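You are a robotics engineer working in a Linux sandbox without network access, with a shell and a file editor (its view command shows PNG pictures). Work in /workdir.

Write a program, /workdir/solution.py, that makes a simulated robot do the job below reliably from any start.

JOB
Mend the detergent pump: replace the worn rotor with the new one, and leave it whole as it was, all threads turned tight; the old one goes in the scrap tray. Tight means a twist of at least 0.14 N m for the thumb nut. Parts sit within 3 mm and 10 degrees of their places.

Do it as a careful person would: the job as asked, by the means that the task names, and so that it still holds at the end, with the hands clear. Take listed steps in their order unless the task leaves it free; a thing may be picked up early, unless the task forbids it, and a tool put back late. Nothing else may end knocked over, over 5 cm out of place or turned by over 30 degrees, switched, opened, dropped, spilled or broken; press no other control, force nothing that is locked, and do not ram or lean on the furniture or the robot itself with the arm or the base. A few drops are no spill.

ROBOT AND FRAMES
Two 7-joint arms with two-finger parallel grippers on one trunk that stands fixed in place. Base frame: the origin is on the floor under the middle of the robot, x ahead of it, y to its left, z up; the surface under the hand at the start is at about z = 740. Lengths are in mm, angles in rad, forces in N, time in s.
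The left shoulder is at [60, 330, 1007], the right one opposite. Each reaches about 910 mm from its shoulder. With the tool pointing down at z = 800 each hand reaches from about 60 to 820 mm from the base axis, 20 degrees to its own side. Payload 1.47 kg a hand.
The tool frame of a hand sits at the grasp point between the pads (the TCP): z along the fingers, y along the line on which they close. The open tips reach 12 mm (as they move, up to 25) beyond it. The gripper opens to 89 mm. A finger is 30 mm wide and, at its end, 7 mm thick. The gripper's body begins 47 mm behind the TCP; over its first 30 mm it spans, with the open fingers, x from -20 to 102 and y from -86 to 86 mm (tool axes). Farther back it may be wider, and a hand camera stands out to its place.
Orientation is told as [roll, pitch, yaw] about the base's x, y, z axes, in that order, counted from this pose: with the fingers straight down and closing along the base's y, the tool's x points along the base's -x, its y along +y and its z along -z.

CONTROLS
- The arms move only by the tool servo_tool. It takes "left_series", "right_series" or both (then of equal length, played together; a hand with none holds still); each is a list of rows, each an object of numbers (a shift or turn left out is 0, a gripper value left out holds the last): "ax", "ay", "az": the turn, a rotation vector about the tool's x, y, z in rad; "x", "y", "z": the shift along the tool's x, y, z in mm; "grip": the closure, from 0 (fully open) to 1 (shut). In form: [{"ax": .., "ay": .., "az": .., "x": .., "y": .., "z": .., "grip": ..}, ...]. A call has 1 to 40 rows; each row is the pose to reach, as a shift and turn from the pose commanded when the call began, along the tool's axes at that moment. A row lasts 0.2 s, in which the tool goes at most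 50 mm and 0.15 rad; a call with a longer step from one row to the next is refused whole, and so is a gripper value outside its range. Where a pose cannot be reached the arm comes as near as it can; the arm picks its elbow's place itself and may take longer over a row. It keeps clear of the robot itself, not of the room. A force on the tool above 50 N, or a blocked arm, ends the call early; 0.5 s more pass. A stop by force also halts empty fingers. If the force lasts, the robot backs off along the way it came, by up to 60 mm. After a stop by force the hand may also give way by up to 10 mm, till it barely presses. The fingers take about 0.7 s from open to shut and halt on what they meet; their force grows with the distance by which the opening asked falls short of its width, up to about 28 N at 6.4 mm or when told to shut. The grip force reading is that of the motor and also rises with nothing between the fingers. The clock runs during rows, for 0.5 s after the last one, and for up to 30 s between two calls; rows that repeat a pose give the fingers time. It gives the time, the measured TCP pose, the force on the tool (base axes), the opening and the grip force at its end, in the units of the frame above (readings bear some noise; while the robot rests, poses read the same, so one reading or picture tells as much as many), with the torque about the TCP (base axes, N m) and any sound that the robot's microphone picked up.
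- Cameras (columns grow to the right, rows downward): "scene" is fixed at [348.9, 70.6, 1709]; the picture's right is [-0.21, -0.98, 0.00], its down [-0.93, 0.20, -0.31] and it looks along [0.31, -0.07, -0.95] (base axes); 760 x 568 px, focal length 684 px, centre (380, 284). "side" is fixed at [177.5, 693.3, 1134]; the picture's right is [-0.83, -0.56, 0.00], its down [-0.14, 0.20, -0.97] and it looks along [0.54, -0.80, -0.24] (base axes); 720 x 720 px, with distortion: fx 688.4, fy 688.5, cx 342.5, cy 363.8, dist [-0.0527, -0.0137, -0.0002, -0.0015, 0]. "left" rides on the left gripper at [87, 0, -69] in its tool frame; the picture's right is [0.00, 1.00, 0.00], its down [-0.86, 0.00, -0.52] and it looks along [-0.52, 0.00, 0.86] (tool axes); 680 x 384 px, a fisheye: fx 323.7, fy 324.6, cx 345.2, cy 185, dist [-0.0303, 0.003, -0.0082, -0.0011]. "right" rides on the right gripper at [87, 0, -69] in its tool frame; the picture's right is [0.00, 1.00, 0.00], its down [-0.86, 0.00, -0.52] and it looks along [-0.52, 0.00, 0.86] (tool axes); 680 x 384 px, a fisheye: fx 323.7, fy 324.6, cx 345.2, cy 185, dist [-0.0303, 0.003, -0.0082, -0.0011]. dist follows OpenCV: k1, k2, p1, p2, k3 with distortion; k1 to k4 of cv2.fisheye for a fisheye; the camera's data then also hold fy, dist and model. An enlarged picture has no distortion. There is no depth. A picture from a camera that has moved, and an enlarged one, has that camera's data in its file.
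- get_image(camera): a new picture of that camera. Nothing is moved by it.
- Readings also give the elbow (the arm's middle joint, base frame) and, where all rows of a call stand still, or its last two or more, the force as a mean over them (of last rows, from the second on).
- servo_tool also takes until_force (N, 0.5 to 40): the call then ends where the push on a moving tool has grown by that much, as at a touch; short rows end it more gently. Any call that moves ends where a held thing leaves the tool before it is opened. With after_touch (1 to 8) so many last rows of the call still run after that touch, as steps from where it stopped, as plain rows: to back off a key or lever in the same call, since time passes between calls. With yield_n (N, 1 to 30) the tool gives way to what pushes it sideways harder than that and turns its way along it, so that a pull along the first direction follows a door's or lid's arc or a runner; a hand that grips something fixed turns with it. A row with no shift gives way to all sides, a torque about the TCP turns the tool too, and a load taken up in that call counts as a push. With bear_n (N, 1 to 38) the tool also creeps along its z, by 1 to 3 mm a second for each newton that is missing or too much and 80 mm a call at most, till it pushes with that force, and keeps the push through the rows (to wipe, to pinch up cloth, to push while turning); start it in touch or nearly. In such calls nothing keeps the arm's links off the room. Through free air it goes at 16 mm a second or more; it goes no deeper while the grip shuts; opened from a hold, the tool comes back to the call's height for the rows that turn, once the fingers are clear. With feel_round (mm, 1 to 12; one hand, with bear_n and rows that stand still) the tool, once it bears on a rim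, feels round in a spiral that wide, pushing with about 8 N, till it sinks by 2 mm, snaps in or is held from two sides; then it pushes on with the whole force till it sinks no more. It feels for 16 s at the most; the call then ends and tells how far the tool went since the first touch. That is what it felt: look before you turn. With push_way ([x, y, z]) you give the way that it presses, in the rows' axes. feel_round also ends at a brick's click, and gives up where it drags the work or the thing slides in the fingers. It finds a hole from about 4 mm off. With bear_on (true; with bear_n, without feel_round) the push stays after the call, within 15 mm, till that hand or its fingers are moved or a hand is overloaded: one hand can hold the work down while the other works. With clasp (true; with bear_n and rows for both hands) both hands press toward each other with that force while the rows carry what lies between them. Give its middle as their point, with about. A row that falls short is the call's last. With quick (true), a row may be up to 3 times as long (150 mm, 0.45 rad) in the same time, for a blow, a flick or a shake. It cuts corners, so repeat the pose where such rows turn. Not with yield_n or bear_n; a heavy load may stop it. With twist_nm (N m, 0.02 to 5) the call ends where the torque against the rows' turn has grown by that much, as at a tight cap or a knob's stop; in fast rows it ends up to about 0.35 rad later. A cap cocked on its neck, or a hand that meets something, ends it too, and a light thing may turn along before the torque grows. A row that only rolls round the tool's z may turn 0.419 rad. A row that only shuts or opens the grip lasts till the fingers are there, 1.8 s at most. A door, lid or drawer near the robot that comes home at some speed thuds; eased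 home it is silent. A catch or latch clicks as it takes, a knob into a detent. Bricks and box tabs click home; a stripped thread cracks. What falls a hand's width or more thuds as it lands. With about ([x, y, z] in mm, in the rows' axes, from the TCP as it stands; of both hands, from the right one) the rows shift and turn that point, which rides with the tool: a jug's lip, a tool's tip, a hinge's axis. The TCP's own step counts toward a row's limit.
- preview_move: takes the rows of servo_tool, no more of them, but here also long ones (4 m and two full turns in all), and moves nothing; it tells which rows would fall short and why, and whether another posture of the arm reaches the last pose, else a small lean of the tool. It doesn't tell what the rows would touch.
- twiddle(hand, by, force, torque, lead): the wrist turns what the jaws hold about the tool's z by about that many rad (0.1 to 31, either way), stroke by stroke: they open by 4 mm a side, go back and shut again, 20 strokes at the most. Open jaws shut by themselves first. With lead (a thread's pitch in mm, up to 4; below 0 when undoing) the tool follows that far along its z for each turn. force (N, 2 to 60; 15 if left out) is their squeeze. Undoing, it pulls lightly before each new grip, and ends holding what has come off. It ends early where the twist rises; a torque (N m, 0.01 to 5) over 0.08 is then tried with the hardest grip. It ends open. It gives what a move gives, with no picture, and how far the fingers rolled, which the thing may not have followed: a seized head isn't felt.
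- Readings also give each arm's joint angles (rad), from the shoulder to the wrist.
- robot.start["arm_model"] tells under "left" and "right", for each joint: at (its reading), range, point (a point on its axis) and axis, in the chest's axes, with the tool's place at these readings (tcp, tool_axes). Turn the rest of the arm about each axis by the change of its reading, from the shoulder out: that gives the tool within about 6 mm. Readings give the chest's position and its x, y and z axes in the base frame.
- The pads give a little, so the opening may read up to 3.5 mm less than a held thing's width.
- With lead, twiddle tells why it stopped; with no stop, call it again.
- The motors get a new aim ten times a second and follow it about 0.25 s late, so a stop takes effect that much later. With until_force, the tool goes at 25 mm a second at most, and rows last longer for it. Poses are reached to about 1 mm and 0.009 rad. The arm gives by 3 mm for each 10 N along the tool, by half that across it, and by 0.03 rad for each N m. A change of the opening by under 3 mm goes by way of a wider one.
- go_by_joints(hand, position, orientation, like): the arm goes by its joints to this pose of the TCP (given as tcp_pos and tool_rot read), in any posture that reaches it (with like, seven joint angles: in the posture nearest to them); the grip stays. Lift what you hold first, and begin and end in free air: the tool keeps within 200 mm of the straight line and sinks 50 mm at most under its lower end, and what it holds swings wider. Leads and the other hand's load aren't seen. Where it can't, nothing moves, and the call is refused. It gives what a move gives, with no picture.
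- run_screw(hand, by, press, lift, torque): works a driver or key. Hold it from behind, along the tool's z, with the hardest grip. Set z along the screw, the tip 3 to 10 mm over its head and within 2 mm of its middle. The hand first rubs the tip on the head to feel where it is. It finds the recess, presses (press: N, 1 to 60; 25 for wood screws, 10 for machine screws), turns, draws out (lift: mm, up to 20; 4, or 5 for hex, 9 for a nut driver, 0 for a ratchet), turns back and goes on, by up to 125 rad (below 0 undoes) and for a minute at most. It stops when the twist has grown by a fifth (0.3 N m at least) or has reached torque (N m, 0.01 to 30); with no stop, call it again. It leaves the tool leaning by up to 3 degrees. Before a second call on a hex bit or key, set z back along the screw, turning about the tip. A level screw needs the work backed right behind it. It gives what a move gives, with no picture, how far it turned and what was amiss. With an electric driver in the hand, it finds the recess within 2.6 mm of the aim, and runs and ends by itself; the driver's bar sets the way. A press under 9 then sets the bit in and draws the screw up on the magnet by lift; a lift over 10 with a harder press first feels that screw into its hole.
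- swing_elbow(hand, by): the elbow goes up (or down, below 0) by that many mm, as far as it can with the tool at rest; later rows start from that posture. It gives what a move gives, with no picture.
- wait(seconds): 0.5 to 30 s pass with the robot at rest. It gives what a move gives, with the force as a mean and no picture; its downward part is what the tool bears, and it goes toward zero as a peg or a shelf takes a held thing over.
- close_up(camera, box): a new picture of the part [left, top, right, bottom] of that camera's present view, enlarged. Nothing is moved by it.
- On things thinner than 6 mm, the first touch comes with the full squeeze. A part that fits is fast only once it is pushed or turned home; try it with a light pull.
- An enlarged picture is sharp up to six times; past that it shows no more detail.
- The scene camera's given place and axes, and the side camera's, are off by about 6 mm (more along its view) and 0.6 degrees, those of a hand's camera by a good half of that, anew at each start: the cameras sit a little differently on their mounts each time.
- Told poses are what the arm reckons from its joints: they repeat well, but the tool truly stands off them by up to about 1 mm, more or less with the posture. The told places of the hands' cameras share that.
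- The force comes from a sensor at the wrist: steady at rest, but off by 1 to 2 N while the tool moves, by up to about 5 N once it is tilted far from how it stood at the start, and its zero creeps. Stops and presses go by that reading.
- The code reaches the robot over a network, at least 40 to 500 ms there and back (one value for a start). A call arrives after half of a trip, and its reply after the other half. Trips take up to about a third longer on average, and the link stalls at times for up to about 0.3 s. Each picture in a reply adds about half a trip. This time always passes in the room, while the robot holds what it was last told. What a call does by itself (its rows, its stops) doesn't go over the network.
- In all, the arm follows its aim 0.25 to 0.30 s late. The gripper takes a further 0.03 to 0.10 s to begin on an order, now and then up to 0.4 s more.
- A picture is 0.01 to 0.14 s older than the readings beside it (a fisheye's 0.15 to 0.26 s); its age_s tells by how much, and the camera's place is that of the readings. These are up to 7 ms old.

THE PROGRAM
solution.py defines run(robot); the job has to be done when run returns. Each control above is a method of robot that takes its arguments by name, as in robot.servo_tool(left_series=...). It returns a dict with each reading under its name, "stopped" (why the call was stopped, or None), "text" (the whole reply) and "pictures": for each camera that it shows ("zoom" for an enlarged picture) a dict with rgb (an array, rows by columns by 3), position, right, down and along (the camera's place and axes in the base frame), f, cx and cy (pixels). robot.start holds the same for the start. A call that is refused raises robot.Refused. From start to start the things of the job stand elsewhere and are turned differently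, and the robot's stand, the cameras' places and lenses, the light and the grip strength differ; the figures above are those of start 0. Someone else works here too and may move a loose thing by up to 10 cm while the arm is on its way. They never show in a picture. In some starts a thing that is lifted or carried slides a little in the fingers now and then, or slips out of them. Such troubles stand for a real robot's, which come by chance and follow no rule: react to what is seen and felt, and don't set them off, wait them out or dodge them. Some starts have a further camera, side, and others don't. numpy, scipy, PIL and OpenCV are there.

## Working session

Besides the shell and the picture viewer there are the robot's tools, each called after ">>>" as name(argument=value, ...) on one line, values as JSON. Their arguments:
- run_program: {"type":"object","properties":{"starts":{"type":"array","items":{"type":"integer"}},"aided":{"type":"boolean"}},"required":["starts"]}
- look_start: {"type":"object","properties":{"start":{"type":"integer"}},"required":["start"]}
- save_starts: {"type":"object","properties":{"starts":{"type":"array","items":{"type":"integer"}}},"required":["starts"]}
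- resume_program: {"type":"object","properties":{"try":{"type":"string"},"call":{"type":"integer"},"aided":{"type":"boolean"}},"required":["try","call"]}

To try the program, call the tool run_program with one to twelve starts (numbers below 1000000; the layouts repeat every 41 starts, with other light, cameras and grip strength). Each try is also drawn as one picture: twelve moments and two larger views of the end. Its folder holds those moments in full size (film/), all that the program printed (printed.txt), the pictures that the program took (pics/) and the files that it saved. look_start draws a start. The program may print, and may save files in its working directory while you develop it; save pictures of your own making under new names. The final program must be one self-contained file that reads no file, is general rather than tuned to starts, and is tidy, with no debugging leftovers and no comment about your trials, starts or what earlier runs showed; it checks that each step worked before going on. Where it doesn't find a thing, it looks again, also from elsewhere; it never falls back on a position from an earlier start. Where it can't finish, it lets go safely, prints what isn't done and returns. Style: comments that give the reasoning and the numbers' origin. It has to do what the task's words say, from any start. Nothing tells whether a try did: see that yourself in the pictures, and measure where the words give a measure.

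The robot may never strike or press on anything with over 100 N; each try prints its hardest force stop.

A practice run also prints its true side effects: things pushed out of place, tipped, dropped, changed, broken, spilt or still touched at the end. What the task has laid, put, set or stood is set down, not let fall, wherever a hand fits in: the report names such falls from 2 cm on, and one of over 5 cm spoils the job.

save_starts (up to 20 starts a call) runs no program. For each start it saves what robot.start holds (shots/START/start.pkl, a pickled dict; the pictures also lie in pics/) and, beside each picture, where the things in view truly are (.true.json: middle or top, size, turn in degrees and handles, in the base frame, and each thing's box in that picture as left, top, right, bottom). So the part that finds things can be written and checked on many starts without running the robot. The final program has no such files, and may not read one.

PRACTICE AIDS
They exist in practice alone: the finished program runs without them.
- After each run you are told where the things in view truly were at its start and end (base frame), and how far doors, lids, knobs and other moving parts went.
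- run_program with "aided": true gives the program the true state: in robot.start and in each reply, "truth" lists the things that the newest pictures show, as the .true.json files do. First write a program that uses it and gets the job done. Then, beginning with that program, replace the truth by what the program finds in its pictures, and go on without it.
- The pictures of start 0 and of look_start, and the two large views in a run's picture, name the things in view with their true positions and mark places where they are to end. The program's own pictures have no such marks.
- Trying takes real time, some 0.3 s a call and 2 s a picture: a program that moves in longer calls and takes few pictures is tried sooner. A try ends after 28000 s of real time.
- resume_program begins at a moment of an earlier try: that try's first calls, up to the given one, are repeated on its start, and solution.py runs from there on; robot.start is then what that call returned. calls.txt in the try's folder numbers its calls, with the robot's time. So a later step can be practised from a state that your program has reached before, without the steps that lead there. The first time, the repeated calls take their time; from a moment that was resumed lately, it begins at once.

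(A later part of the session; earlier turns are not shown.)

```bash
cd /workdir && cat src/40_hand.py src/50_parts.py
```

```text
# ---------------------------------------------------------------- the hands

DOWN = np.diag([-1.0, 1.0, -1.0, 1.0])      # the tool's axes with the fingers straight down
FULLY_OPEN = 88.8
PITCHES = (-0.3, 1.13)                       # beyond these the camera, or the wrist, meets the table
WRIST_STOP = 2.8                             # the last joint ends at 3.05 rad either way


class Mishap(Exception):
    """A step went wrong in a way that a fresh look and another try may mend."""


class Stuck(Exception):
    """The job can't be finished."""


class Hand:
    """One arm with its gripper and camera.

    A stance is the tool's place, its yaw counted from the line from the shoulder, and its lean.
    The wrist can't turn through that line, so a way between two stances never winds it up.
    """

    def __init__(self, robot, side):
        self.robot, self.side, self.sign = robot, side, 1 if side == "left" else -1
        self.shoulder = np.array(robot.start["chest position"]) + [60, 330 * self.sign, 0]
        self.read(robot.start)
        self.aim = self.tool                 # the commanded pose, from which rows count
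        self.lens = robot.start["pictures"][side]
        self.mount = inverse(self.tool) @ told_camera(self.lens)
        self.calibrated = self.parked = False
        self.load = self.held = None         # the part in the fingers, and its pose in the tool's frame

    def read(self, reply):
        self.tool = pose(reply[self.side + "_tcp_pos"])
        self.tool[:3, :3] = Rotation.from_euler("xyz", reply[self.side + "_tool_rot"]).as_matrix()
        self.tool = self.tool @ DOWN
        self.opening = reply[self.side + "_gripper_width"]
        self.force, self.moment = (np.array(reply[self.side + key]) for key in ("_force", "_moment"))
        joints = reply[self.side + "_joint angles"]
        self.upper_arm, self.wrist = joints[2], joints[6]

    def heading(self, point):
        return np.arctan2(point[1] - self.shoulder[1], point[0] - self.shoulder[0])

    def stance(self, tool):
        axis = np.cross([0, 0, -1.0], tool[:3, 2])
        lean = (unit(axis) * np.arctan2(np.linalg.norm(axis), -tool[2, 2]))[:2]
        yaw = yaw_of(inverse(pose(lean=lean)) @ tool @ DOWN)
        return np.r_[tool[:3, 3], (yaw - self.heading(tool[:3, 3])) % (2 * PI), lean]

    def tool_at(self, stance):
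        return pose(stance[:3], self.heading(stance) + stance[3], stance[4:]) @ DOWN

    def reaches(self, tool):
        """Whether the arm gets there with a little to spare, by the lengths in its model.

        The wrist's middle lies 247 mm behind the TCP and 76 mm to the side, and at most 649 mm from
        the shoulder.
        """
        back = tool[:3, 3] - 247 * tool[:3, 2] - self.shoulder
        along = back @ tool[:3, 2]
        stretch = np.hypot(along, np.linalg.norm(back - along * tool[:3, 2]) - 76)
        return 170 < stretch < 638 and abs(self.stance(tool)[3] - PI) < 2.55

    def send(self, rows, **options):
        """One call of servo_tool; tells why it stopped early, if it did."""
        rows = [{key: float(value) for key, value in row.items()} for row in rows]
        reply = self.robot.servo_tool(**{self.side + "_series": rows}, **options)
        self.read(reply)
        self.parked = False
        last = [rows[-1].get(key, 0) for key in ("x", "y", "z", "ax", "ay", "az")]
        self.aim = self.aim @ nudge(last)
        off = inverse(self.aim) @ self.tool
        off = np.r_[off[:3, 3], Rotation.from_matrix(off[:3, :3]).as_rotvec()]
        stopped = reply["stopped"]
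        astray = max(np.linalg.norm(off[:3]), 100 * np.linalg.norm(off[3:]))
        pushed = "bear_n" in options
        if not stopped and not pushed and astray > (4 if "out of reach" in reply["text"] else 14):
            stopped = "the arm fell short"
        # After a stop or a push the commanded pose is best taken from the reading. Else the reading,
        # which scatters by half a millimetre, only trims what is believed.
        self.aim = self.tool if stopped or pushed or astray > 2.5 else self.aim @ nudge(0.3 * off)
        if self.load and self.opening < self.load.width - 6:
            lost, self.load = self.load, None
            lost.lose(self.tool @ self.held)
            raise Mishap(f"the {lost.name} slipped out of the fingers")
        return stopped

    def through(self, tools, opening=None, **options):
        """Takes the tool through these poses, a row for each, up to the first stop."""
        while tools:
            rows = []
            for tool in tools[:40]:
                step = inverse(self.aim) @ tool
                turn = Rotation.from_matrix(step[:3, :3]).as_rotvec()
                if np.linalg.norm(turn) > 2.9:
                    break
                rows.append(dict(zip(("x", "y", "z", "ax", "ay", "az"), np.r_[step[:3, 3], turn])))
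                if opening is not None:
                    rows[-1]["grip"] = 1 - opening / FULLY_OPEN
            tools = tools[len(rows):]
            stopped = self.send(rows, **options)
            if stopped:
                return stopped
        return None

    def follow(self, stances, opening=None):
        """Goes along a line of stances, easing in and out, and comes to rest for a sharp picture."""
        tools = [self.tool_at(stance) for stance in stances]
        pace = 24 if self.load else 40
        efforts = [0.0]
        for before, after in zip(tools, tools[1:]):
            step = inverse(before) @ after
            turn = Rotation.from_matrix(step[:3, :3]).magnitude()
            efforts.append(efforts[-1] + max(np.linalg.norm(step[:3, 3]) / pace, turn / 0.13, 1e-6))
        speeds = np.ones(int(efforts[-1]) + 3)
        speeds[[0, -1]] = 0.4
        marks = np.cumsum(speeds) / speeds.sum() * efforts[-1]
        rows = np.stack([np.interp(marks, efforts, column) for column in np.transpose(stances)], 1)
        stopped = self.through([self.tool_at(row) for row in [*rows, rows[-1]]], opening)
        if stopped:
            raise Mishap(f"the {self.side} arm was stopped: {stopped}")

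    def turn(self, spare=-PI):
        """The present stance's yaw; with spare, kept that far from the shoulder's line."""
        # The wrist itself tells on which side of that line the tool is wound.
        rough = PI + self.sign * self.wrist
        return np.clip(rough + wrap(self.stance(self.aim)[3] - rough), spare, 2 * PI - spare)

    def line(self, tool, count=30):
        """Stances on the straight way to that pose."""
        start = self.stance(self.aim)
        start[3] = self.turn()
        return np.linspace(start, self.stance(tool), count)

    def move(self, tool, opening=None):
        self.follow(self.line(tool), opening)

    def rise(self, by, opening=None):
        self.follow(self.line(self.aim, 2)[0] + np.outer([0, 1], [0, 0, by, 0, 0, 0]), opening)

    def feel(self, shift, force, step=1.0):
        """Shifts (base axes) in short rows till the push grows by force; whether it touched.

        The arm stops 0.25 s late, so each millimetre of a row adds about 4 N to the touch.
        """
        count = int(np.ceil(np.linalg.norm(shift) / step))
        tools = [pose(np.array(shift) * (i + 1) / count) @ self.aim for i in range(count)]
        return bool(self.through(tools, until_force=force))

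    def roll(self, by, first=(), last=(), **options):
        """Turns about the tool's z at the fastest pace allowed; above 0 is clockwise from above."""
        count = int(abs(by) / 0.415) + 1
        rows = [{"az": by * (i + 1) / count} for i in range(count)]
        return self.send([*first, *rows, *[{"az": by, **row} for row in last]], **options)

    def unwind(self):
        """Has the elbow up and the upper arm untwisted, with the tool where it is; for a parked arm.

        Left to itself the arm drifts into postures in which its first joint runs out on a long reach.
        """
        place, yaw = self.aim[:3, 3].tolist(), float(yaw_of(self.aim @ DOWN))
        try:
            self.read(self.robot.go_by_joints(hand=self.side, position=place, orientation=[0, 0, yaw],
                                              like=[-0.5, -0.6, 0, 2.5, 0, 1.2, self.wrist]))
            self.aim = self.tool
        except self.robot.Refused:
            print(f"the {self.side} arm keeps its posture")

    def grip(self, opening):
        self.send([{"grip": 1 - opening / FULLY_OPEN}])

    def look(self, point=None, half=None, past_load=False):
        """A view from the hand's camera: the whole, or enlarged round a point."""
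        camera = self.tool @ self.mount
        if point is None:
            picture = self.robot.get_image(camera=self.side)["pictures"][self.side]
        else:
            picture = enlarge(self.robot, self.side, self.lens, camera, point, half)
        hiders = [(solid, self.tool) for solid in fingers(self.opening) + PALM[:1]]
        if past_load and self.load:
            hiders += [(solid, self.tool @ self.held) for solid in self.load.bulk]
        return View(picture, camera, hiders)

    def calibrate(self, sights, size, level):
        """Finds the camera's true mount from one upright thing, seen at several yaws.

        sights are (view, fitted pose) pairs of a thing of about that size which stands on that level.
        The told mount is off by some 3.5 mm and 0.006 rad, which makes the thing seem to circle as
        the wrist turns. Gives the thing's true pose.
        """
        marks = np.array([[40, 0, 60], [-40, 0, 60], [0, 25, 60], [0, -25, 60]]) * size / 60
        first = sights[0][1]
        spread = np.array([30, 30, 0.1, 4, 4, 4, 0.006, 0.006, 0.006])

        def unpack(unknowns):
            values = unknowns * spread
            return pose([*(first[:2, 3] + values[:2]), level], yaw_of(first) + values[2]), nudge(values[3:])

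        def residuals(unknowns):
            where, error = unpack(unknowns)
            off = [(project(view.lens, view.camera @ error, carry(where, marks)) - view.pixels(carry(seen, marks)))
                   / view.scale(where[:3, 3]) for view, seen in sights]
            return np.r_[np.ravel(off) / 0.3, unknowns]

        result = least_squares(residuals, np.zeros(9), loss="soft_l1")
        if 0.3 * np.median(abs(result.fun[:-9])) > 0.5:
            raise Mishap(f"the views of the {self.side} camera don't agree")
        where, error = unpack(result.x)
        self.mount, self.calibrated = self.mount @ error, True
        return where


class Overhead:
    """The fixed scene camera."""

    def __init__(self, robot):
        self.robot, self.lens = robot, robot.start["pictures"]["scene"]
        self.camera = told_camera(self.lens)

    def look(self, point=None, half=None):
        if point is None:
            return View(self.robot.get_image(camera="scene")["pictures"]["scene"], self.camera)
        return View(enlarge(self.robot, "scene", self.lens, self.camera, point, half), self.camera)


# ---------------------------------------------------------------- the loose things

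class Part:
    """A loose thing: how it looks, how it is gripped and where it is."""

    def __init__(self, name, shape, bulk, colour, area, width=0.0, tips=0.0, round_=False):
        self.name, self.shape = name, shape
        self.shape_anywhere = shape                    # how it looks when it may not be over the table
        self.bulk = bulk                               # the room that it takes; it is gripped by the last solid
        self.colour, self.area = colour, area          # of its patch in a colour map, least and most
        self.width, self.tips = width, tips            # across the grip; the fingertips' height over its foot
        self.round = round_                            # the others look the same only half a turn on
        self.corners = np.vstack([solid.corners for solid in bulk])
        self.radius, self.height = np.linalg.norm(self.corners[:, :2], axis=1).max(), self.corners[:, 2].max()
        self.spine = np.linspace([0, 0, bulk[-1].corners[:, 2].min()], [0, 0, self.height], 11)
        self.filling = np.vstack([filling(solid) for solid in shape[:2]])
        self.where = None                              # its last known pose
        self.seen = False                              # whether it is still believed to be there
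        self.seat = None                               # its place on the pump, while it is fitted
        self.fallen = False                            # whether it may lie other than upright on the table

    def middle(self, where=None):
        return carry(self.where if where is None else where, [0, 0, self.height / 2])

    def at(self, where, seat=None, fallen=False):
        self.where, self.seen, self.seat, self.fallen = where, True, seat, fallen

    def lose(self, where):
        """Notes that it lies somewhere about there, and any way up."""
        self.where, self.seen, self.seat, self.fallen = where, False, None, True

    def doubt(self):
        """Notes that the fingers may have knocked it, unless it is fitted."""
        if self.seat is None:
            self.lose(self.where)

    def likeness(self, scenes, middles, turns, width):
        """How well (0 to 1) many poses, given by their middles and turns, agree with some views' colours."""
        def at(points):
            return middles[:, None] + (points - [0, 0, self.height / 2]) @ turns.as_matrix().transpose(0, 2, 1)

        if self.colour:
            # All through its bulk it must show its colour, from every side.
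            points = at(self.filling)
            return np.mean([scene.shows(self.colour, points) for scene in scenes], axis=(0, 2))
        inner, outer = (at(COVER_RIM + side * width * COVER_OUTWARD) for side in (-1, 1))
        return np.mean([scene.veiled(inner, outer) for scene in scenes], axis=(0, 2))

    def guess(self, scenes, point, span, likely):
        """Poses in which it may lie within span of a point, by views from all round; the likeliest first.

        Random poses are scored, and the best are shaken ever more gently, each keeping what improves it.
        """
        random = np.random.default_rng(0)
        middles = point + random.uniform(-1, 1, (60000, 3)) * [span, span, 45]
        turns = Rotation.from_rotvec(random.normal(0, 2.0 if self.colour else 0.35, (60000, 3)) * [1, 1, 0])
        turns = turns * Rotation.from_rotvec(random.uniform(0, PI, (60000, 1)) * [0, 0, 1])
        scores = np.concatenate([self.likeness(scenes, middles[i:i + 4000], turns[i:i + 4000], 8) for i in range(0, 60000, 4000)])
        best = np.argsort(-scores)[:60]
        for width in np.geomspace(8, 1.5, 20):
            shakes = random.normal(0, 0.7 * width, (60, 50, 6)) * random.uniform(0.2, 1, (60, 50, 1))
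            shakes[:, 0] = 0
            shakes, best = shakes.reshape(-1, 6), best.repeat(50)
            middles, turns = middles[best] + shakes[:, :3], Rotation.from_rotvec(shakes[:, 3:] / self.radius) * turns[best]
            scores = self.likeness(scenes, middles, turns, width)
            best = scores.reshape(60, 50).argmax(1) + 50 * np.arange(60)
        poses = np.array([nudge(np.r_[middles[i], turns[i].as_rotvec()]) @ pose([0, 0, -self.height / 2]) for i in best] + likely)
        scores = self.likeness(scenes, np.array([self.middle(where) for where in poses]), Rotation.from_matrix(poses[:, :3, :3]), 1.5)
        return poses[np.argsort(-scores)]

    def variants(self, guesses):
        """The poses worth fitting at the first guess's place: other guesses, upright, on its side, and each flipped."""
        middle, found = self.middle(guesses[0]), []
        rests = [pose(middle, yaw) @ nudge([0, 0, 0, tilt, 0, 0]) @ pose([0, 0, -self.height / 2])
                 for tilt in (0, PI / 2) for yaw in np.arange(6) * PI / 6] if self.colour else []
        for where in [*rests, *guesses]:
            if gap(self.middle(where), middle) < 20 and all(
                    np.linalg.norm(carry(where - other, self.spine[[0, -1]])) > 5
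                    or not self.round and abs(where[:3, 0] @ other[:3, 0]) < 0.95 for other in found):
                found.append(where)
        # It flips about its widest part, which then looks as before.
        waist = self.shape[self.name.endswith("rotor")].corners[:, 2].mean()
        return found[:24] + [where @ nudge([0, 0, 2 * waist, PI, 0, 0]) for where in found[:24]]

    def settle(self, views, where):
        """Fits a rough pose, free in every way; as for fit."""
        for reach in (5, 1.5):
            where, quality = fit(views, self.shape_anywhere, where, [3, 3, 3, 0.3, 0.3, 0 if self.round else 0.3],
                                 reach, where @ pose([0, 0, self.height / 2]))
        return where, quality


def make_rotor(name, tint, colour):
    # The tips stay just over the cross arm, so they also stay out of the housing.
    bulk = [slab(23.5, 7, 12.5), Solid(drum(8, 12.5, 25))]
    return Part(name, rotor_shape(tint), bulk, colour, (120, 1800), width=16, tips=13.5)


def make_nut():
    # The tips end 2.5 mm over the foot, so the pads cover all of the knurled rim.
    bulk = [Solid(drum(6, 0, 6)), Solid(drum(10.6, 6, 16))]
    return Part("thumb nut", NUT, bulk, "black", (150, 1500), width=21.2, tips=2.5, round_=True)


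def make_cover():
    cover = Part("cover", cover_shape(False), [slab(60, 36, 4), Solid(drum(15, 4, 22))], None, None, width=30, tips=7)
    # Over the blue pump the plate is lighter than what lies round it, over the table darker.
    cover.shape_anywhere = cover_shape(True)
    return cover
```

```bash
cd /workdir && cat src/60_bench.py
```

```text
# ---------------------------------------------------------------- finding and moving things

class Bench:
    """What stands on the table, and how to find it, take it and put it down."""

    def __init__(self, robot):
        self.hands = [Hand(robot, "left"), Hand(robot, "right")]
        self.worker, self.helper = self.hands
        self.overhead = Overhead(robot)
        self.level = 740.0                   # the table, as the task gives it, till it is measured
        self.pump = self.leaflet = self.bare = None
        self.nuts = [make_nut(), make_nut()]
        self.cover = make_cover()
        self.worn, self.new = make_rotor("worn rotor", OCHRE, "brown"), make_rotor("new rotor", GREEN, "green")
        self.tray = Part("scrap tray", TRAY, TRAY_BULK, "red", (4000, 20000))
        self.parts = [*self.nuts, self.cover, self.worn, self.new, self.tray]

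    # ------------------------------------------------------------ keeping clear

    def obstacles(self, skip=()):
        """The solids that stand on the table, each with its pose."""
        skip = [*skip, *(hand.load for hand in self.hands)]
        things = [(PUMP_BULK, self.pump), (LEAFLET_BULK, self.leaflet)]
        things += [(part.bulk, part.where) for part in self.parts if part.seen and part not in skip]
        return [(solid, where) for bulk, where in things if where is not None for solid in bulk]

    def ground(self, points, obstacles, margin=0.0):
        """The height of the table, or of what stands on it, at each point's place."""
        sky = self.level + 400
        starts = np.concatenate([points[..., :2], np.full_like(points[..., :1], sky)], -1)
        top = np.full(points.shape[:-1], self.level)
        for solid, where in obstacles:
            back = inverse(where)
            top = np.maximum(top, sky - solid.entry(carry(back, starts), -back[:3, 2], margin))
        return top

    def overlap(self, hand, tools, opening, margin, floor=0.0, obstacles=None):
        """For each pose, how much higher the hand and its load must be to clear everything."""
        points = hand_points(round(opening))
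        if hand.load:
            points = np.vstack([points, carry(hand.held, hand.load.corners), carry(hand.held, lattice(hand.load.bulk[:1], 14))])
        points = np.array([carry(tool, points) for tool in tools])
        ground = self.ground(points, self.obstacles() if obstacles is None else obstacles, margin)
        return (np.maximum(ground, self.level + floor) - points[..., 2]).max(1)

    def travel(self, hand, tool, opening=None):
        """Goes to a pose in free air, over whatever is in the way.

        A load is carried low, so that it falls only a little if it slips: 36 mm clears all the loose
        things, also one that somebody has just moved.
        """
        line = hand.line(tool, int(gap(tool[:3, 3], hand.aim[:3, 3]) / 10) + 16)
        tools = [hand.tool_at(stance) for stance in line]
        heights = line[:, 2] + self.overlap(hand, tools, max(hand.opening, opening or 0), 12, floor=36)
        kept = [0, -1] if hand.load else slice(None)
        heights[kept] = np.maximum(heights[kept], line[kept, 2])
        run = np.linspace(0, gap(line[0], line[-1]) + 50 * np.linalg.norm(line[-1, 3:] - line[0, 3:]), len(line))
        way = line.copy()
        way[:, 2] = (heights - 1.2 * abs(run[:, None] - run)).max(1)
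        hand.follow(np.vstack([line[:1], way, line[-1:]]), opening)

    def park(self, hand):
        """Draws an arm back beside its shoulder, out of the other's way and of the scene camera's."""
        if not hand.parked:
            self.travel(hand, self.upright(hand, np.r_[hand.shoulder[:2] + [260, 150 * hand.sign], 990]))
            hand.unwind()
            hand.parked = True

    def use(self, hand):
        self.park(self.other(hand))
        if abs(hand.upper_arm) > 1.1 and not hand.load:
            self.park(hand)
        return hand

    def other(self, hand):
        return self.hands[hand is self.hands[0]]

    def upright(self, hand, place, yaw=None):
        """The tool straight down at a place; without a yaw, with the wrist about as it is."""
        return pose(place, hand.heading(place) + hand.turn(0.8) if yaw is None else yaw) @ DOWN

    def aimed(self, hand, point, distance, turn):
        """The tool pointing at a place from that distance, with room to roll the wrist all round.

        It leans outward no more than its reach, or the leaflet behind the place, makes it.
        """
        x, y = unit(point[:2] - hand.shoulder[:2])
        for lean in np.arange(0, 0.95, 0.1):
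            tool = hand.tool_at(np.r_[point, turn, lean * y, -lean * x]) @ pose([0, 0, -distance])
            rolled = [tool @ pose(yaw=yaw) for yaw in np.arange(12) * PI / 6]
            if hand.reaches(tool) and self.overlap(hand, rolled, 70, 10).max() <= 0:
                return tool
        raise Mishap(f"the {hand.side} camera can't get near enough")

    # ------------------------------------------------------------ finding

    def lookouts(self, near=None):
        """Cameras, one after another, each brought to where it has a view of the table."""
        def from_above(hand, place, turn):
            self.use(hand)
            # The hand stops short of what it can't reach, and well before the leaflet.
            way = place[:2] - hand.shoulder[:2]
            place = hand.shoulder[:2] + unit(way) * np.clip(np.linalg.norm(way) - 40, 300, 620)
            self.travel(hand, hand.tool_at(np.r_[place, self.level + 190, turn, 0, 0]), FULLY_OPEN)
            return hand

        if near is not None and self.worker.calibrated and not self.worker.parked:
            yield from_above(self.worker, near, self.worker.turn(0.8))
        for hand in self.hands:
            self.park(hand)
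        yield self.overhead
        for hand in (self.worker, self.helper):
            for y in (300, 100):
                for turn in (1.2, 2 * PI - 1.2):
                    yield from_above(hand, np.array([520, y * hand.sign]), turn)

    def on_leaflet(self, view, point):
        if self.leaflet is None:
            return False
        eye, point = carry(inverse(self.leaflet), [view.camera[:3, 3], point])
        return LEAFLET_BULK[0].entry(eye, point - eye) < 1

    def find_pump(self):
        """Finds the pump roughly, and the leaflet, whose pictures of pumps and parts must be ignored."""
        for camera in self.lookouts():
            view = camera.look()
            colours = Colours(view, self.level)
            patches = colours.blobs("blue", 50, 900, bridge=4)
            tried = [search(view, PUMP, turned(patch.mean(0) + [0, 0, self.level], PI, 0.1), 24, 2)
                     for patch in sorted(patches, key=lambda patch: patch[:, 0].mean())[:5]]
            pump, score = max(tried, key=lambda found: found[1], default=(None, 0))
            # The real pump scores about 0.9, a printed one under 0.5.
            if score > 0.65:
                break
        else:
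            raise Stuck("the pump was not found")
        self.pump = pump
        bare = ndimage.binary_closing(colours.shows("bare", MAP + [0, 0, self.level]))
        self.bare = 2 * ndimage.distance_transform_edt(bare)
        prints = [patch for patch in colours.blobs("blue", 0, 900, bridge=4) if gap(patch.mean(0), pump[:3, 3]) > 100]
        if prints:
            prints = np.vstack(prints)
            lowest = prints[prints[:, 0] < prints[:, 0].min() + 150]
            edge = [lowest[:, 0].min() - 20, lowest[:, 1].mean() + 40, self.level]
            self.leaflet = search(view, LEAFLET, [pose(edge, yaw) for yaw in np.arange(-0.6, 0.61, 0.03)], 170, 5)[0]
        self.hands.sort(key=lambda hand: gap(hand.shoulder, pump[:3, 3]))
        self.worker, self.helper = self.hands
        return camera

    def around(self, hand, point, distance, look=()):
        """Views from four sides, got by turning the wrist over a point; look is as for Hand.look."""
        turns = np.linspace(0.9, 2 * PI - 0.9, 4)[::1 if hand.turn() < PI else -1]
        self.travel(hand, self.aimed(hand, point, distance, turns[0]), 70)
        views = []
        for turn in turns:
            if views:
                hand.roll(hand.stance(hand.aim)[3] - turn, last=[{}] * 2)
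            views.append(hand.look(*look))
        return views

    def circle(self, hand, shape, where, size, height):
        """Sights an upright thing from four sides, to calibrate a camera by; (view, fitted pose) pairs."""
        sights = []
        for view in self.around(hand, where[:3, 3], height, (carry(where, [0, 0, size]), 1.2 * size + 12)):
            guess = search(view, shape, [where @ pose(yaw=yaw) for yaw in (-0.1, -0.05, 0, 0.05, 0.1)], 14, 1)[0]
            seen, quality = fit([view], shape, guess, [4, 4, 4, 0.006, 0.006, 0.05])
            if quality < 0.6:
                raise Mishap(f"the {hand.side} camera lost sight of its mark")
            sights.append((view, seen))
        return sights

    def measure_pump(self):
        """Measures the pump, the table's height and the working hand's camera, each against the others."""
        camera = self.find_pump()
        hand, rough = self.use(self.worker), self.pump
        # The scene camera may be 25 mm out, so first a look from well above.
        self.travel(hand, self.upright(hand, carry(rough, [0, 0, 180])), 70)
        view = hand.look(carry(rough, [0, 0, 60]), 110)
        guess, score = search(view, PUMP, [rough @ pose(yaw=yaw) for yaw in (-0.1, 0, 0.1)], 36, 1.5)
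        if score < 0.5:
            raise Mishap("the pump is not where it was seen")
        self.pump = guess
        sights = self.circle(hand, PUMP, guess, 60, 130)
        # Seen only from above, a camera that sits high can't be told from a pump that stands low;
        # a touch on the knob tells.
        place = np.mean([seen[:3, 3] for _, seen in sights], 0)
        hand.move(self.upright(hand, [*place[:2], self.level + KNOB_TOP + finger_reach(0) + 12]), 0)
        if not hand.feel([0, 0, -24], 3):
            raise Mishap("the cover's knob was not felt")
        self.level = hand.tool[2, 3] - finger_reach(0) - KNOB_TOP
        hand.rise(20)
        pump = hand.calibrate(sights, 60, self.level)
        # Its shape looks the same half a turn on, but for the black hoses.
        self.pump = pump @ pose(yaw=min((0, PI), key=lambda yaw: np.nanmean(
            [sample(view.log, view.pixels(carry(seen @ pose(yaw=yaw), HOSES))) for view, seen in sights])))
        if camera is self.overhead:
            shift = pose(self.pump[:3, 3] - rough[:3, 3])
            self.overhead.camera = shift @ self.overhead.camera
            self.leaflet = None if self.leaflet is None else shift @ self.leaflet

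    def recognise(self, camera, part, place):
        """Looks closely at a place; the part's pose, if that is what lies there."""
        step = max(1.0, part.radius / 25)
        view = camera.look(place + [0, 0, part.height / 2], part.radius + 10 + 15 * step)
        poses = turned(place, 0 if part.round else PI, 2.5 * step / part.radius)
        guess = search(view, part.shape, poses, 16 * step, step)[0]
        where, quality = fit([view], part.shape, guess, [2, 2, 1, 0, 0, 0 if part.round else 0.1], 2 * step)
        return above(where, place[2] - where[2, 3]) if quality > 0.6 else None

    def suspects(self, view, part):
        """Places in a wide view where the part may lie, the likeliest first."""
        last = self.pump if part.where is None else part.where
        if part.colour:
            places = [patch.mean(0) for patch in Colours(view, self.level).blobs(part.colour, 12, *part.area)]
        else:
            # The cover has too little colour to make a patch, so its outline is tried all around.
            tiles = [last[:3, 3] + [x, y, 0] for x in (-80, 0, 80) for y in (-80, 0, 80)]
            tried = [search(view, part.shape, turned([*tile[:2], self.level], PI, 0.1), 40, 4) for tile in tiles]
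            places = [where[:3, 3] for where, score in sorted(tried, key=lambda found: -found[1])[:2] if score > 0.3]
        places = [np.r_[place[:2], self.level] for place in places]
        places = [place for place in places if self.vacant(part, place) and not self.on_leaflet(view, place + [0, 0, 12])]
        return sorted(places, key=lambda place: gap(place, last[:3, 3]))[:6]

    def examine(self, part, place):
        """Looks round a place from all sides; the part's pose, whichever way up it lies there, or None."""
        hand = self.use(min((hand for hand in self.hands if hand.calibrated), key=lambda hand: gap(hand.shoulder, place)))
        scenes = [Colours(view, self.level) for view in self.around(hand, place, 170)]
        # The cover may have dropped back over the studs, where its edges are lost among the pump's.
        seats = [self.pump @ pose([0, 0, COVER_SEAT])] if part is self.cover else []
        guesses = [where for where in part.guess(scenes, place + [0, 0, 45], 80, seats) if self.vacant(part, part.middle(where))]
        for _ in range(2):
            if not guesses:
                break
            middle = part.middle(guesses[0])
            views = self.around(hand, middle, 115, (middle, part.radius + 15))
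            for view in views:
                view.hiders.append((PUMP_BULK[0], self.pump))
            tried = [part.settle(views, where) for where in part.variants(guesses)]
            # A nut looks much the same upside down, but then it would hover, or be sunk in the table.
            where, quality = max(tried, key=lambda found: found[1] - 0.03 * min(abs(self.hover(part, found[0])), 8))
            if quality > 0.5:
                return where
            guesses = [where for where in guesses if gap(part.middle(where), middle) > 20]
        return None

    def hover(self, part, where):
        """How far over the table, or over what stands on it, a part in that pose is."""
        corners = carry(where, part.corners)
        return (corners[:, 2] - self.ground(corners, self.obstacles([part]))).min()

    def vacant(self, part, point):
        """Whether a point is clear of the part's twin, if it has one."""
        return all(gap(point, twin.middle()) > 16 for twin in self.parts if twin.name == part.name and twin is not part and twin.seen)

    def hunt(self, part):
        """Finds a part that is not where it was, or was never seen."""
        examined = []
        for camera in self.lookouts(None if part.where is None else part.where[:3, 3]):
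            places = self.suspects(camera.look(), part)
            for place in [] if part.fallen else places:
                where = self.recognise(camera, part, place)
                if where is not None:
                    return part.at(where)
            # What was merely moved is likely to show upright from elsewhere, so the overhead camera comes first.
            if part is self.tray or not part.fallen and camera is not self.overhead:
                continue
            for place in places + [self.pump[:3, 3]] * (camera is self.overhead):
                if all(gap(place, done) > 55 for done in examined) and min(gap(place, hand.shoulder) for hand in self.hands) < 850:
                    examined.append(place)
                    where = self.examine(part, place)
                    if where is not None:
                        stands = tilt_of(where) < 0.06 and abs(where[2, 3] - self.level) < 2.5
                        return part.at(pose([*where[:2, 3], self.level], yaw_of(where)) if stands else where, fallen=not stands)
        raise Mishap(f"the {part.name} was not found")

    def spot(self, hand, part, span):
        """Measures an upright part afresh from near by; it must be within span of where it was."""
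        view = hand.look(part.middle(), part.radius + span + 6, past_load=True)
        play = 0 if part.round else min(span / 40, 8 / part.radius)
        guess = search(view, part.shape, [part.where @ pose(yaw=yaw) for yaw in set(np.linspace(-play, play, 7))], span, 1)[0]
        where, quality = fit([view], part.shape, guess, [1.5, 1.5, 0, 0, 0, play / 4])
        if quality < 0.55:
            part.seen, part.seat = False, None
            raise Mishap(f"the {part.name} is not where it was")
        part.where = where

    # ------------------------------------------------------------ taking and putting down

    def grips(self, hand, part, straight):
        """The grips that the arm reaches, the best first: each a cost and the tool's pose.

        Every part is gripped on something round, with the fingers closing level and across its axis.
        If it stands, any yaw does that, but along the part is best: then its arms or its plate show
        well in the hand's camera. If it lies, the best grip leaves the least to do to stand it up.
        """
        waist, top = carry(part.where, part.spine[5]), part.where[:3, 2]
        stands = abs(top[2]) > 0.98
        along = yaw_of(self.pump if part.round else part.where) if stands else np.arctan2(top[1], top[0])
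        behind = finger_reach(part.width) - (part.spine[5, 2] - part.tips)
        found = []
        for offset in np.arange(0, 2 * PI, PI / 12 if stands else PI):
            for pitch in [0] if straight else np.arange(-0.3, 0.65, 0.1):
                for aside in [0] if straight else [0, 6, 10]:
                    tool = pose(waist, along + offset) @ DOWN @ pitched(pitch) @ pose([aside, 0, -behind])
                    if hand.reaches(tool):
                        slant = slant_of(inverse(tool) @ part.where)
                        cost = 10 * abs(slant) + 20 * (slant < -0.5) + 2 * abs(wrap(offset, PI)) + 0.03 * aside
                        found.append((cost + 0.03 * abs(hand.stance(tool)[3] - hand.turn()), tool))
        return sorted(found, key=lambda grip: grip[0])

    def plan_grip(self, hand, part, straight):
        """The best grip that meets nothing else, as its cost, the tool's pose and the opening, or None.

        A straight grip is the full one, from right above an upright part. Any other only has to hold
        till the part is set down again.
        """
        grips = [] if straight and tilt_of(part.where) > 0.2 else self.grips(hand, part, straight)
        if part.seat is not None:
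            # On the pump there is room by design, for fingers that open 8 mm to each side.
            return (*grips[0], part.width + 16) if grips else None
        others, own = self.obstacles([part]), [(solid, part.where) for solid in part.bulk[:-1]]
        tips = np.vstack([solid.corners for solid in fingers(part.width)])
        for room, margin, share in ((24, 6, 0.6), (14, 3, 0.6), (8, 1, 0.6), (8, 1, 0.25)):
            for cost, tool in grips:
                lift = max(self.overlap(hand, [tool], part.width + room, margin, 1, others)[0],
                           self.overlap(hand, [tool], part.width + 1, 0.5, 1, own)[0], 0)
                held = inverse(above(tool, lift)) @ part.where
                spine = carry(held, part.spine)
                covered = ((abs(spine[:, 0]) < 14.5) & (spine[:, 2] < finger_reach(part.width) - 2)).mean()
                # When it is set down, the part must touch the table about as soon as the fingers do.
                release = DOWN @ pitched(np.clip(slant_of(held), *PITCHES))
                drop = carry(release @ held, part.corners)[:, 2].min() - carry(release, tips)[:, 2].min()
                if lift < 0.5 if straight else covered > share and drop < 1:
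                    return cost + 6 - margin, above(tool, lift), part.width + room
        return None

    def fetch(self, part, hand):
        """Has the part standing where that hand can take it with a straight grip.

        If it lies tipped over, hemmed in or too far off, either hand moves it to a free spot, and
        stands it up as far as it can in one go.
        """
        for _ in range(6):
            if not part.seen:
                self.hunt(part)
            if not part.fallen and self.plan_grip(hand, part, True):
                return
            plans = {mover: self.plan_grip(mover, part, False) for mover in self.hands}
            movers = [mover for mover in self.hands if plans[mover]]
            if not movers:
                part.lose(part.where)
                raise Mishap(f"neither hand can grip the {part.name} where it lies")
            mover = min(movers, key=lambda mover: plans[mover][0] - mover.calibrated)
            self.pick(self.use(mover), part, False)
            self.lift_off(mover, 22 if part.where[2, 3] > self.level + 30 else 4)
            self.set_down(mover, [mover, hand])
        raise Mishap(f"the {part.name} doesn't stay upright")

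    def take(self, part, hand):
        self.fetch(part, hand)
        self.pick(self.use(hand), part, True)

    def pick(self, hand, part, straight):
        # A fallen part has just been measured from all sides, and so has the cover on the pump.
        measured = part.fallen or part is self.cover and part.seat is not None
        if not hand.calibrated and not measured:
            part.where = hand.calibrate(self.circle(hand, part.shape, part.where, part.radius, 110),
                                        part.radius, part.where[2, 3])
        for looks in range(4):
            plan = self.plan_grip(hand, part, straight)
            if plan is None:
                raise Mishap(f"the {part.name} is out of the {hand.side} hand's reach")
            (_, tool, opening), middle = plan, part.middle()
            # From the grip up to where the tips are 6 mm over the part.
            clear = carry(part.where, part.corners)[:, 2].max() - carry(tool, hand_points(round(opening)))[:, 2].min() + 6
            off = inverse(above(tool, clear + 25)) @ hand.aim
            if looks and np.linalg.norm(off[:3, 3]) < 12 and Rotation.from_matrix(off[:3, :3]).magnitude() < 0.3:
                break
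            self.travel(hand, above(tool, clear + 25), opening)
            if not measured:
                self.spot(hand, part, 12)
        hand.move(above(tool, clear), opening)
        if hand.feel([0, 0, -clear], 5, step=2.5):
            part.doubt()
            raise Mishap(f"the fingers met something on their way to the {part.name}")
        if part.seat is None and not measured:
            # It may have been moved since the last look.
            self.spot(hand, part, 5)
            if gap(part.middle(), middle) > 3:
                raise Mishap(f"the {part.name} has shifted")
        self.close_on(hand, part)

    def close_on(self, hand, part):
        hand.grip(0)
        if abs(hand.opening - part.width) > 2.5:
            part.doubt()
            raise Mishap(f"the fingers missed the {part.name}")
        hand.load, hand.held = part, inverse(hand.tool) @ part.where
        hand.held[1, 3] = 0                          # the fingers centre it between them
        if part.round:
            hand.held[:3, :3] = (pitched(-slant_of(hand.held)) @ DOWN)[:3, :3]

    def lift_off(self, hand, by):
        """Draws the load straight up, and no harder than a free part needs."""
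        part = hand.load
        seat, part.seat = part.seat, None
        if hand.feel([0, 0, by], 14, step=2):
            hand.load = None
            part.seat = seat
            part.doubt()
            raise Mishap(f"the {part.name} is stuck")

    def check_hold(self, hand):
        """Measures how the load sits in the fingers, as it may have slid; whether it was made out."""
        part, where = hand.load, hand.tool @ hand.held
        view = hand.look(part.middle(where), part.radius + 10)
        pads = hand.tool @ pose([0, 0, finger_reach(part.width) - 7])
        twist = 0 if part.round else 1
        found, quality = fit([view], part.shape_anywhere, where, [0.7, 0.3, 0.3, 0.004, 0.008, 0.02 * twist], 1.0, pads)
        if quality < 0.75 or gap(found[:3, 3], where[:3, 3]) > 1.2:
            slides = [pads @ nudge([0, 0, z, 0, pitch, yaw]) @ inverse(pads) @ where
                      for z in (-4, 0, 4) for pitch in np.linspace(-0.2, 0.2, 5) for yaw in {-0.08 * twist, 0, 0.08 * twist}]
            guess = search(view, part.shape_anywhere, slides, 7, 0.7)[0]
            slid, better = fit([view], part.shape_anywhere, guess, [3, 0.5, 3, 0.02, 0.1, 0.08 * twist], 1.5, pads)
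            if better > quality + 0.04:
                found, quality = slid, better
        if quality > 0.5:
            hand.held = inverse(hand.tool) @ found
        return quality > 0.5

    def holding_at(self, hand, where):
        """The tool's pose that has the load there, or half a turn on, whichever is the shorter way."""
        tools = [where @ pose(yaw=yaw) @ inverse(hand.held) for yaw in (0, PI)]
        return min(tools, key=lambda tool: abs(hand.stance(tool)[3] - hand.turn()) + 10 * (not hand.reaches(tool)))

    def standing(self, hand, place, turn, pitch):
        """The tool's pose that has the load's middle over a place, and its lowest point at that height."""
        tool = hand.tool_at(np.r_[place, turn, 0, 0]) @ pitched(pitch)
        where = tool @ hand.held
        lowest = carry(where, hand.load.corners)[:, 2].min()
        return pose([*(place - hand.load.middle(where))[:2], place[2] - lowest]) @ tool

    def free_spots(self, part, hands):
        """Places on bare table for the part, with room for fingers, that these hands reach with ease."""
        near = part.where[:3, 3] if gap(part.where[:3, 3], self.pump[:3, 3]) < 60 else self.pump[:3, 3]
        room = max(part.radius + 25, 55)
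        places = MAP[::8, ::8][self.bare[::8, ::8] > room] + [0, 0, self.level]
        places = [place for place in places if all(300 < gap(place, hand.shoulder) < 640 for hand in hands)]
        around = lathe([(radius, 0) for radius in np.linspace(0, room, 7)])
        # Spots toward the robot come first: they keep the hand away from the leaflet.
        for place in sorted(places, key=lambda place: gap(place, near) + 0.5 * (place[0] - near[0])):
            if self.ground(place + around, self.obstacles(), 6).max() <= self.level:
                yield place

    def set_down(self, hand, hands):
        """Stands the load on a free spot that these hands reach, as nearly upright as the tool can pitch."""
        def over(place):
            slant = slant_of(hand.held)
            # The tool pitches far only with the camera outward. Else it is turned well aside from that,
            # so that a part which had to be taken from the wrong end lies better next time.
            turn = PI if slant > 0.2 else PI + np.copysign(1.1, hand.turn() - PI)
            return self.standing(hand, place, turn, np.clip(slant, *PITCHES) * (slant > -0.5))

        for place in self.free_spots(hand.load, hands):
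            if hand.reaches(over(place)) and self.overlap(hand, [above(over(place), 8)], hand.opening + 12, 8)[0] <= 0:
                self.travel(hand, above(over(place), 20))
                self.check_hold(hand)
                return self.lower(hand, over(place))
        raise Stuck(f"there is no room on the table for the {hand.load.name}")

    def lower(self, hand, tool):
        """Lowers the load to where it should touch, and on till it does; then lets go."""
        hand.move(above(tool, 6))
        if not hand.feel([0, 0, -14], 3):
            raise Mishap(f"nothing bore the {hand.load.name}")
        self.let_go(hand)

    def let_go(self, hand, seat=None):
        part, hand.load = hand.load, None
        where = hand.tool @ hand.held
        part.at(pose([*where[:2, 3], self.level], yaw_of(where)) if seat is None else seat, seat)
        if tilt_of(where) > 0.45:                    # up to there it rights itself
            part.lose(where)
        hand.grip(part.width + 12)
        hand.move(hand.aim @ pose([0, 0, -(part.height - part.tips + 15)]))
```

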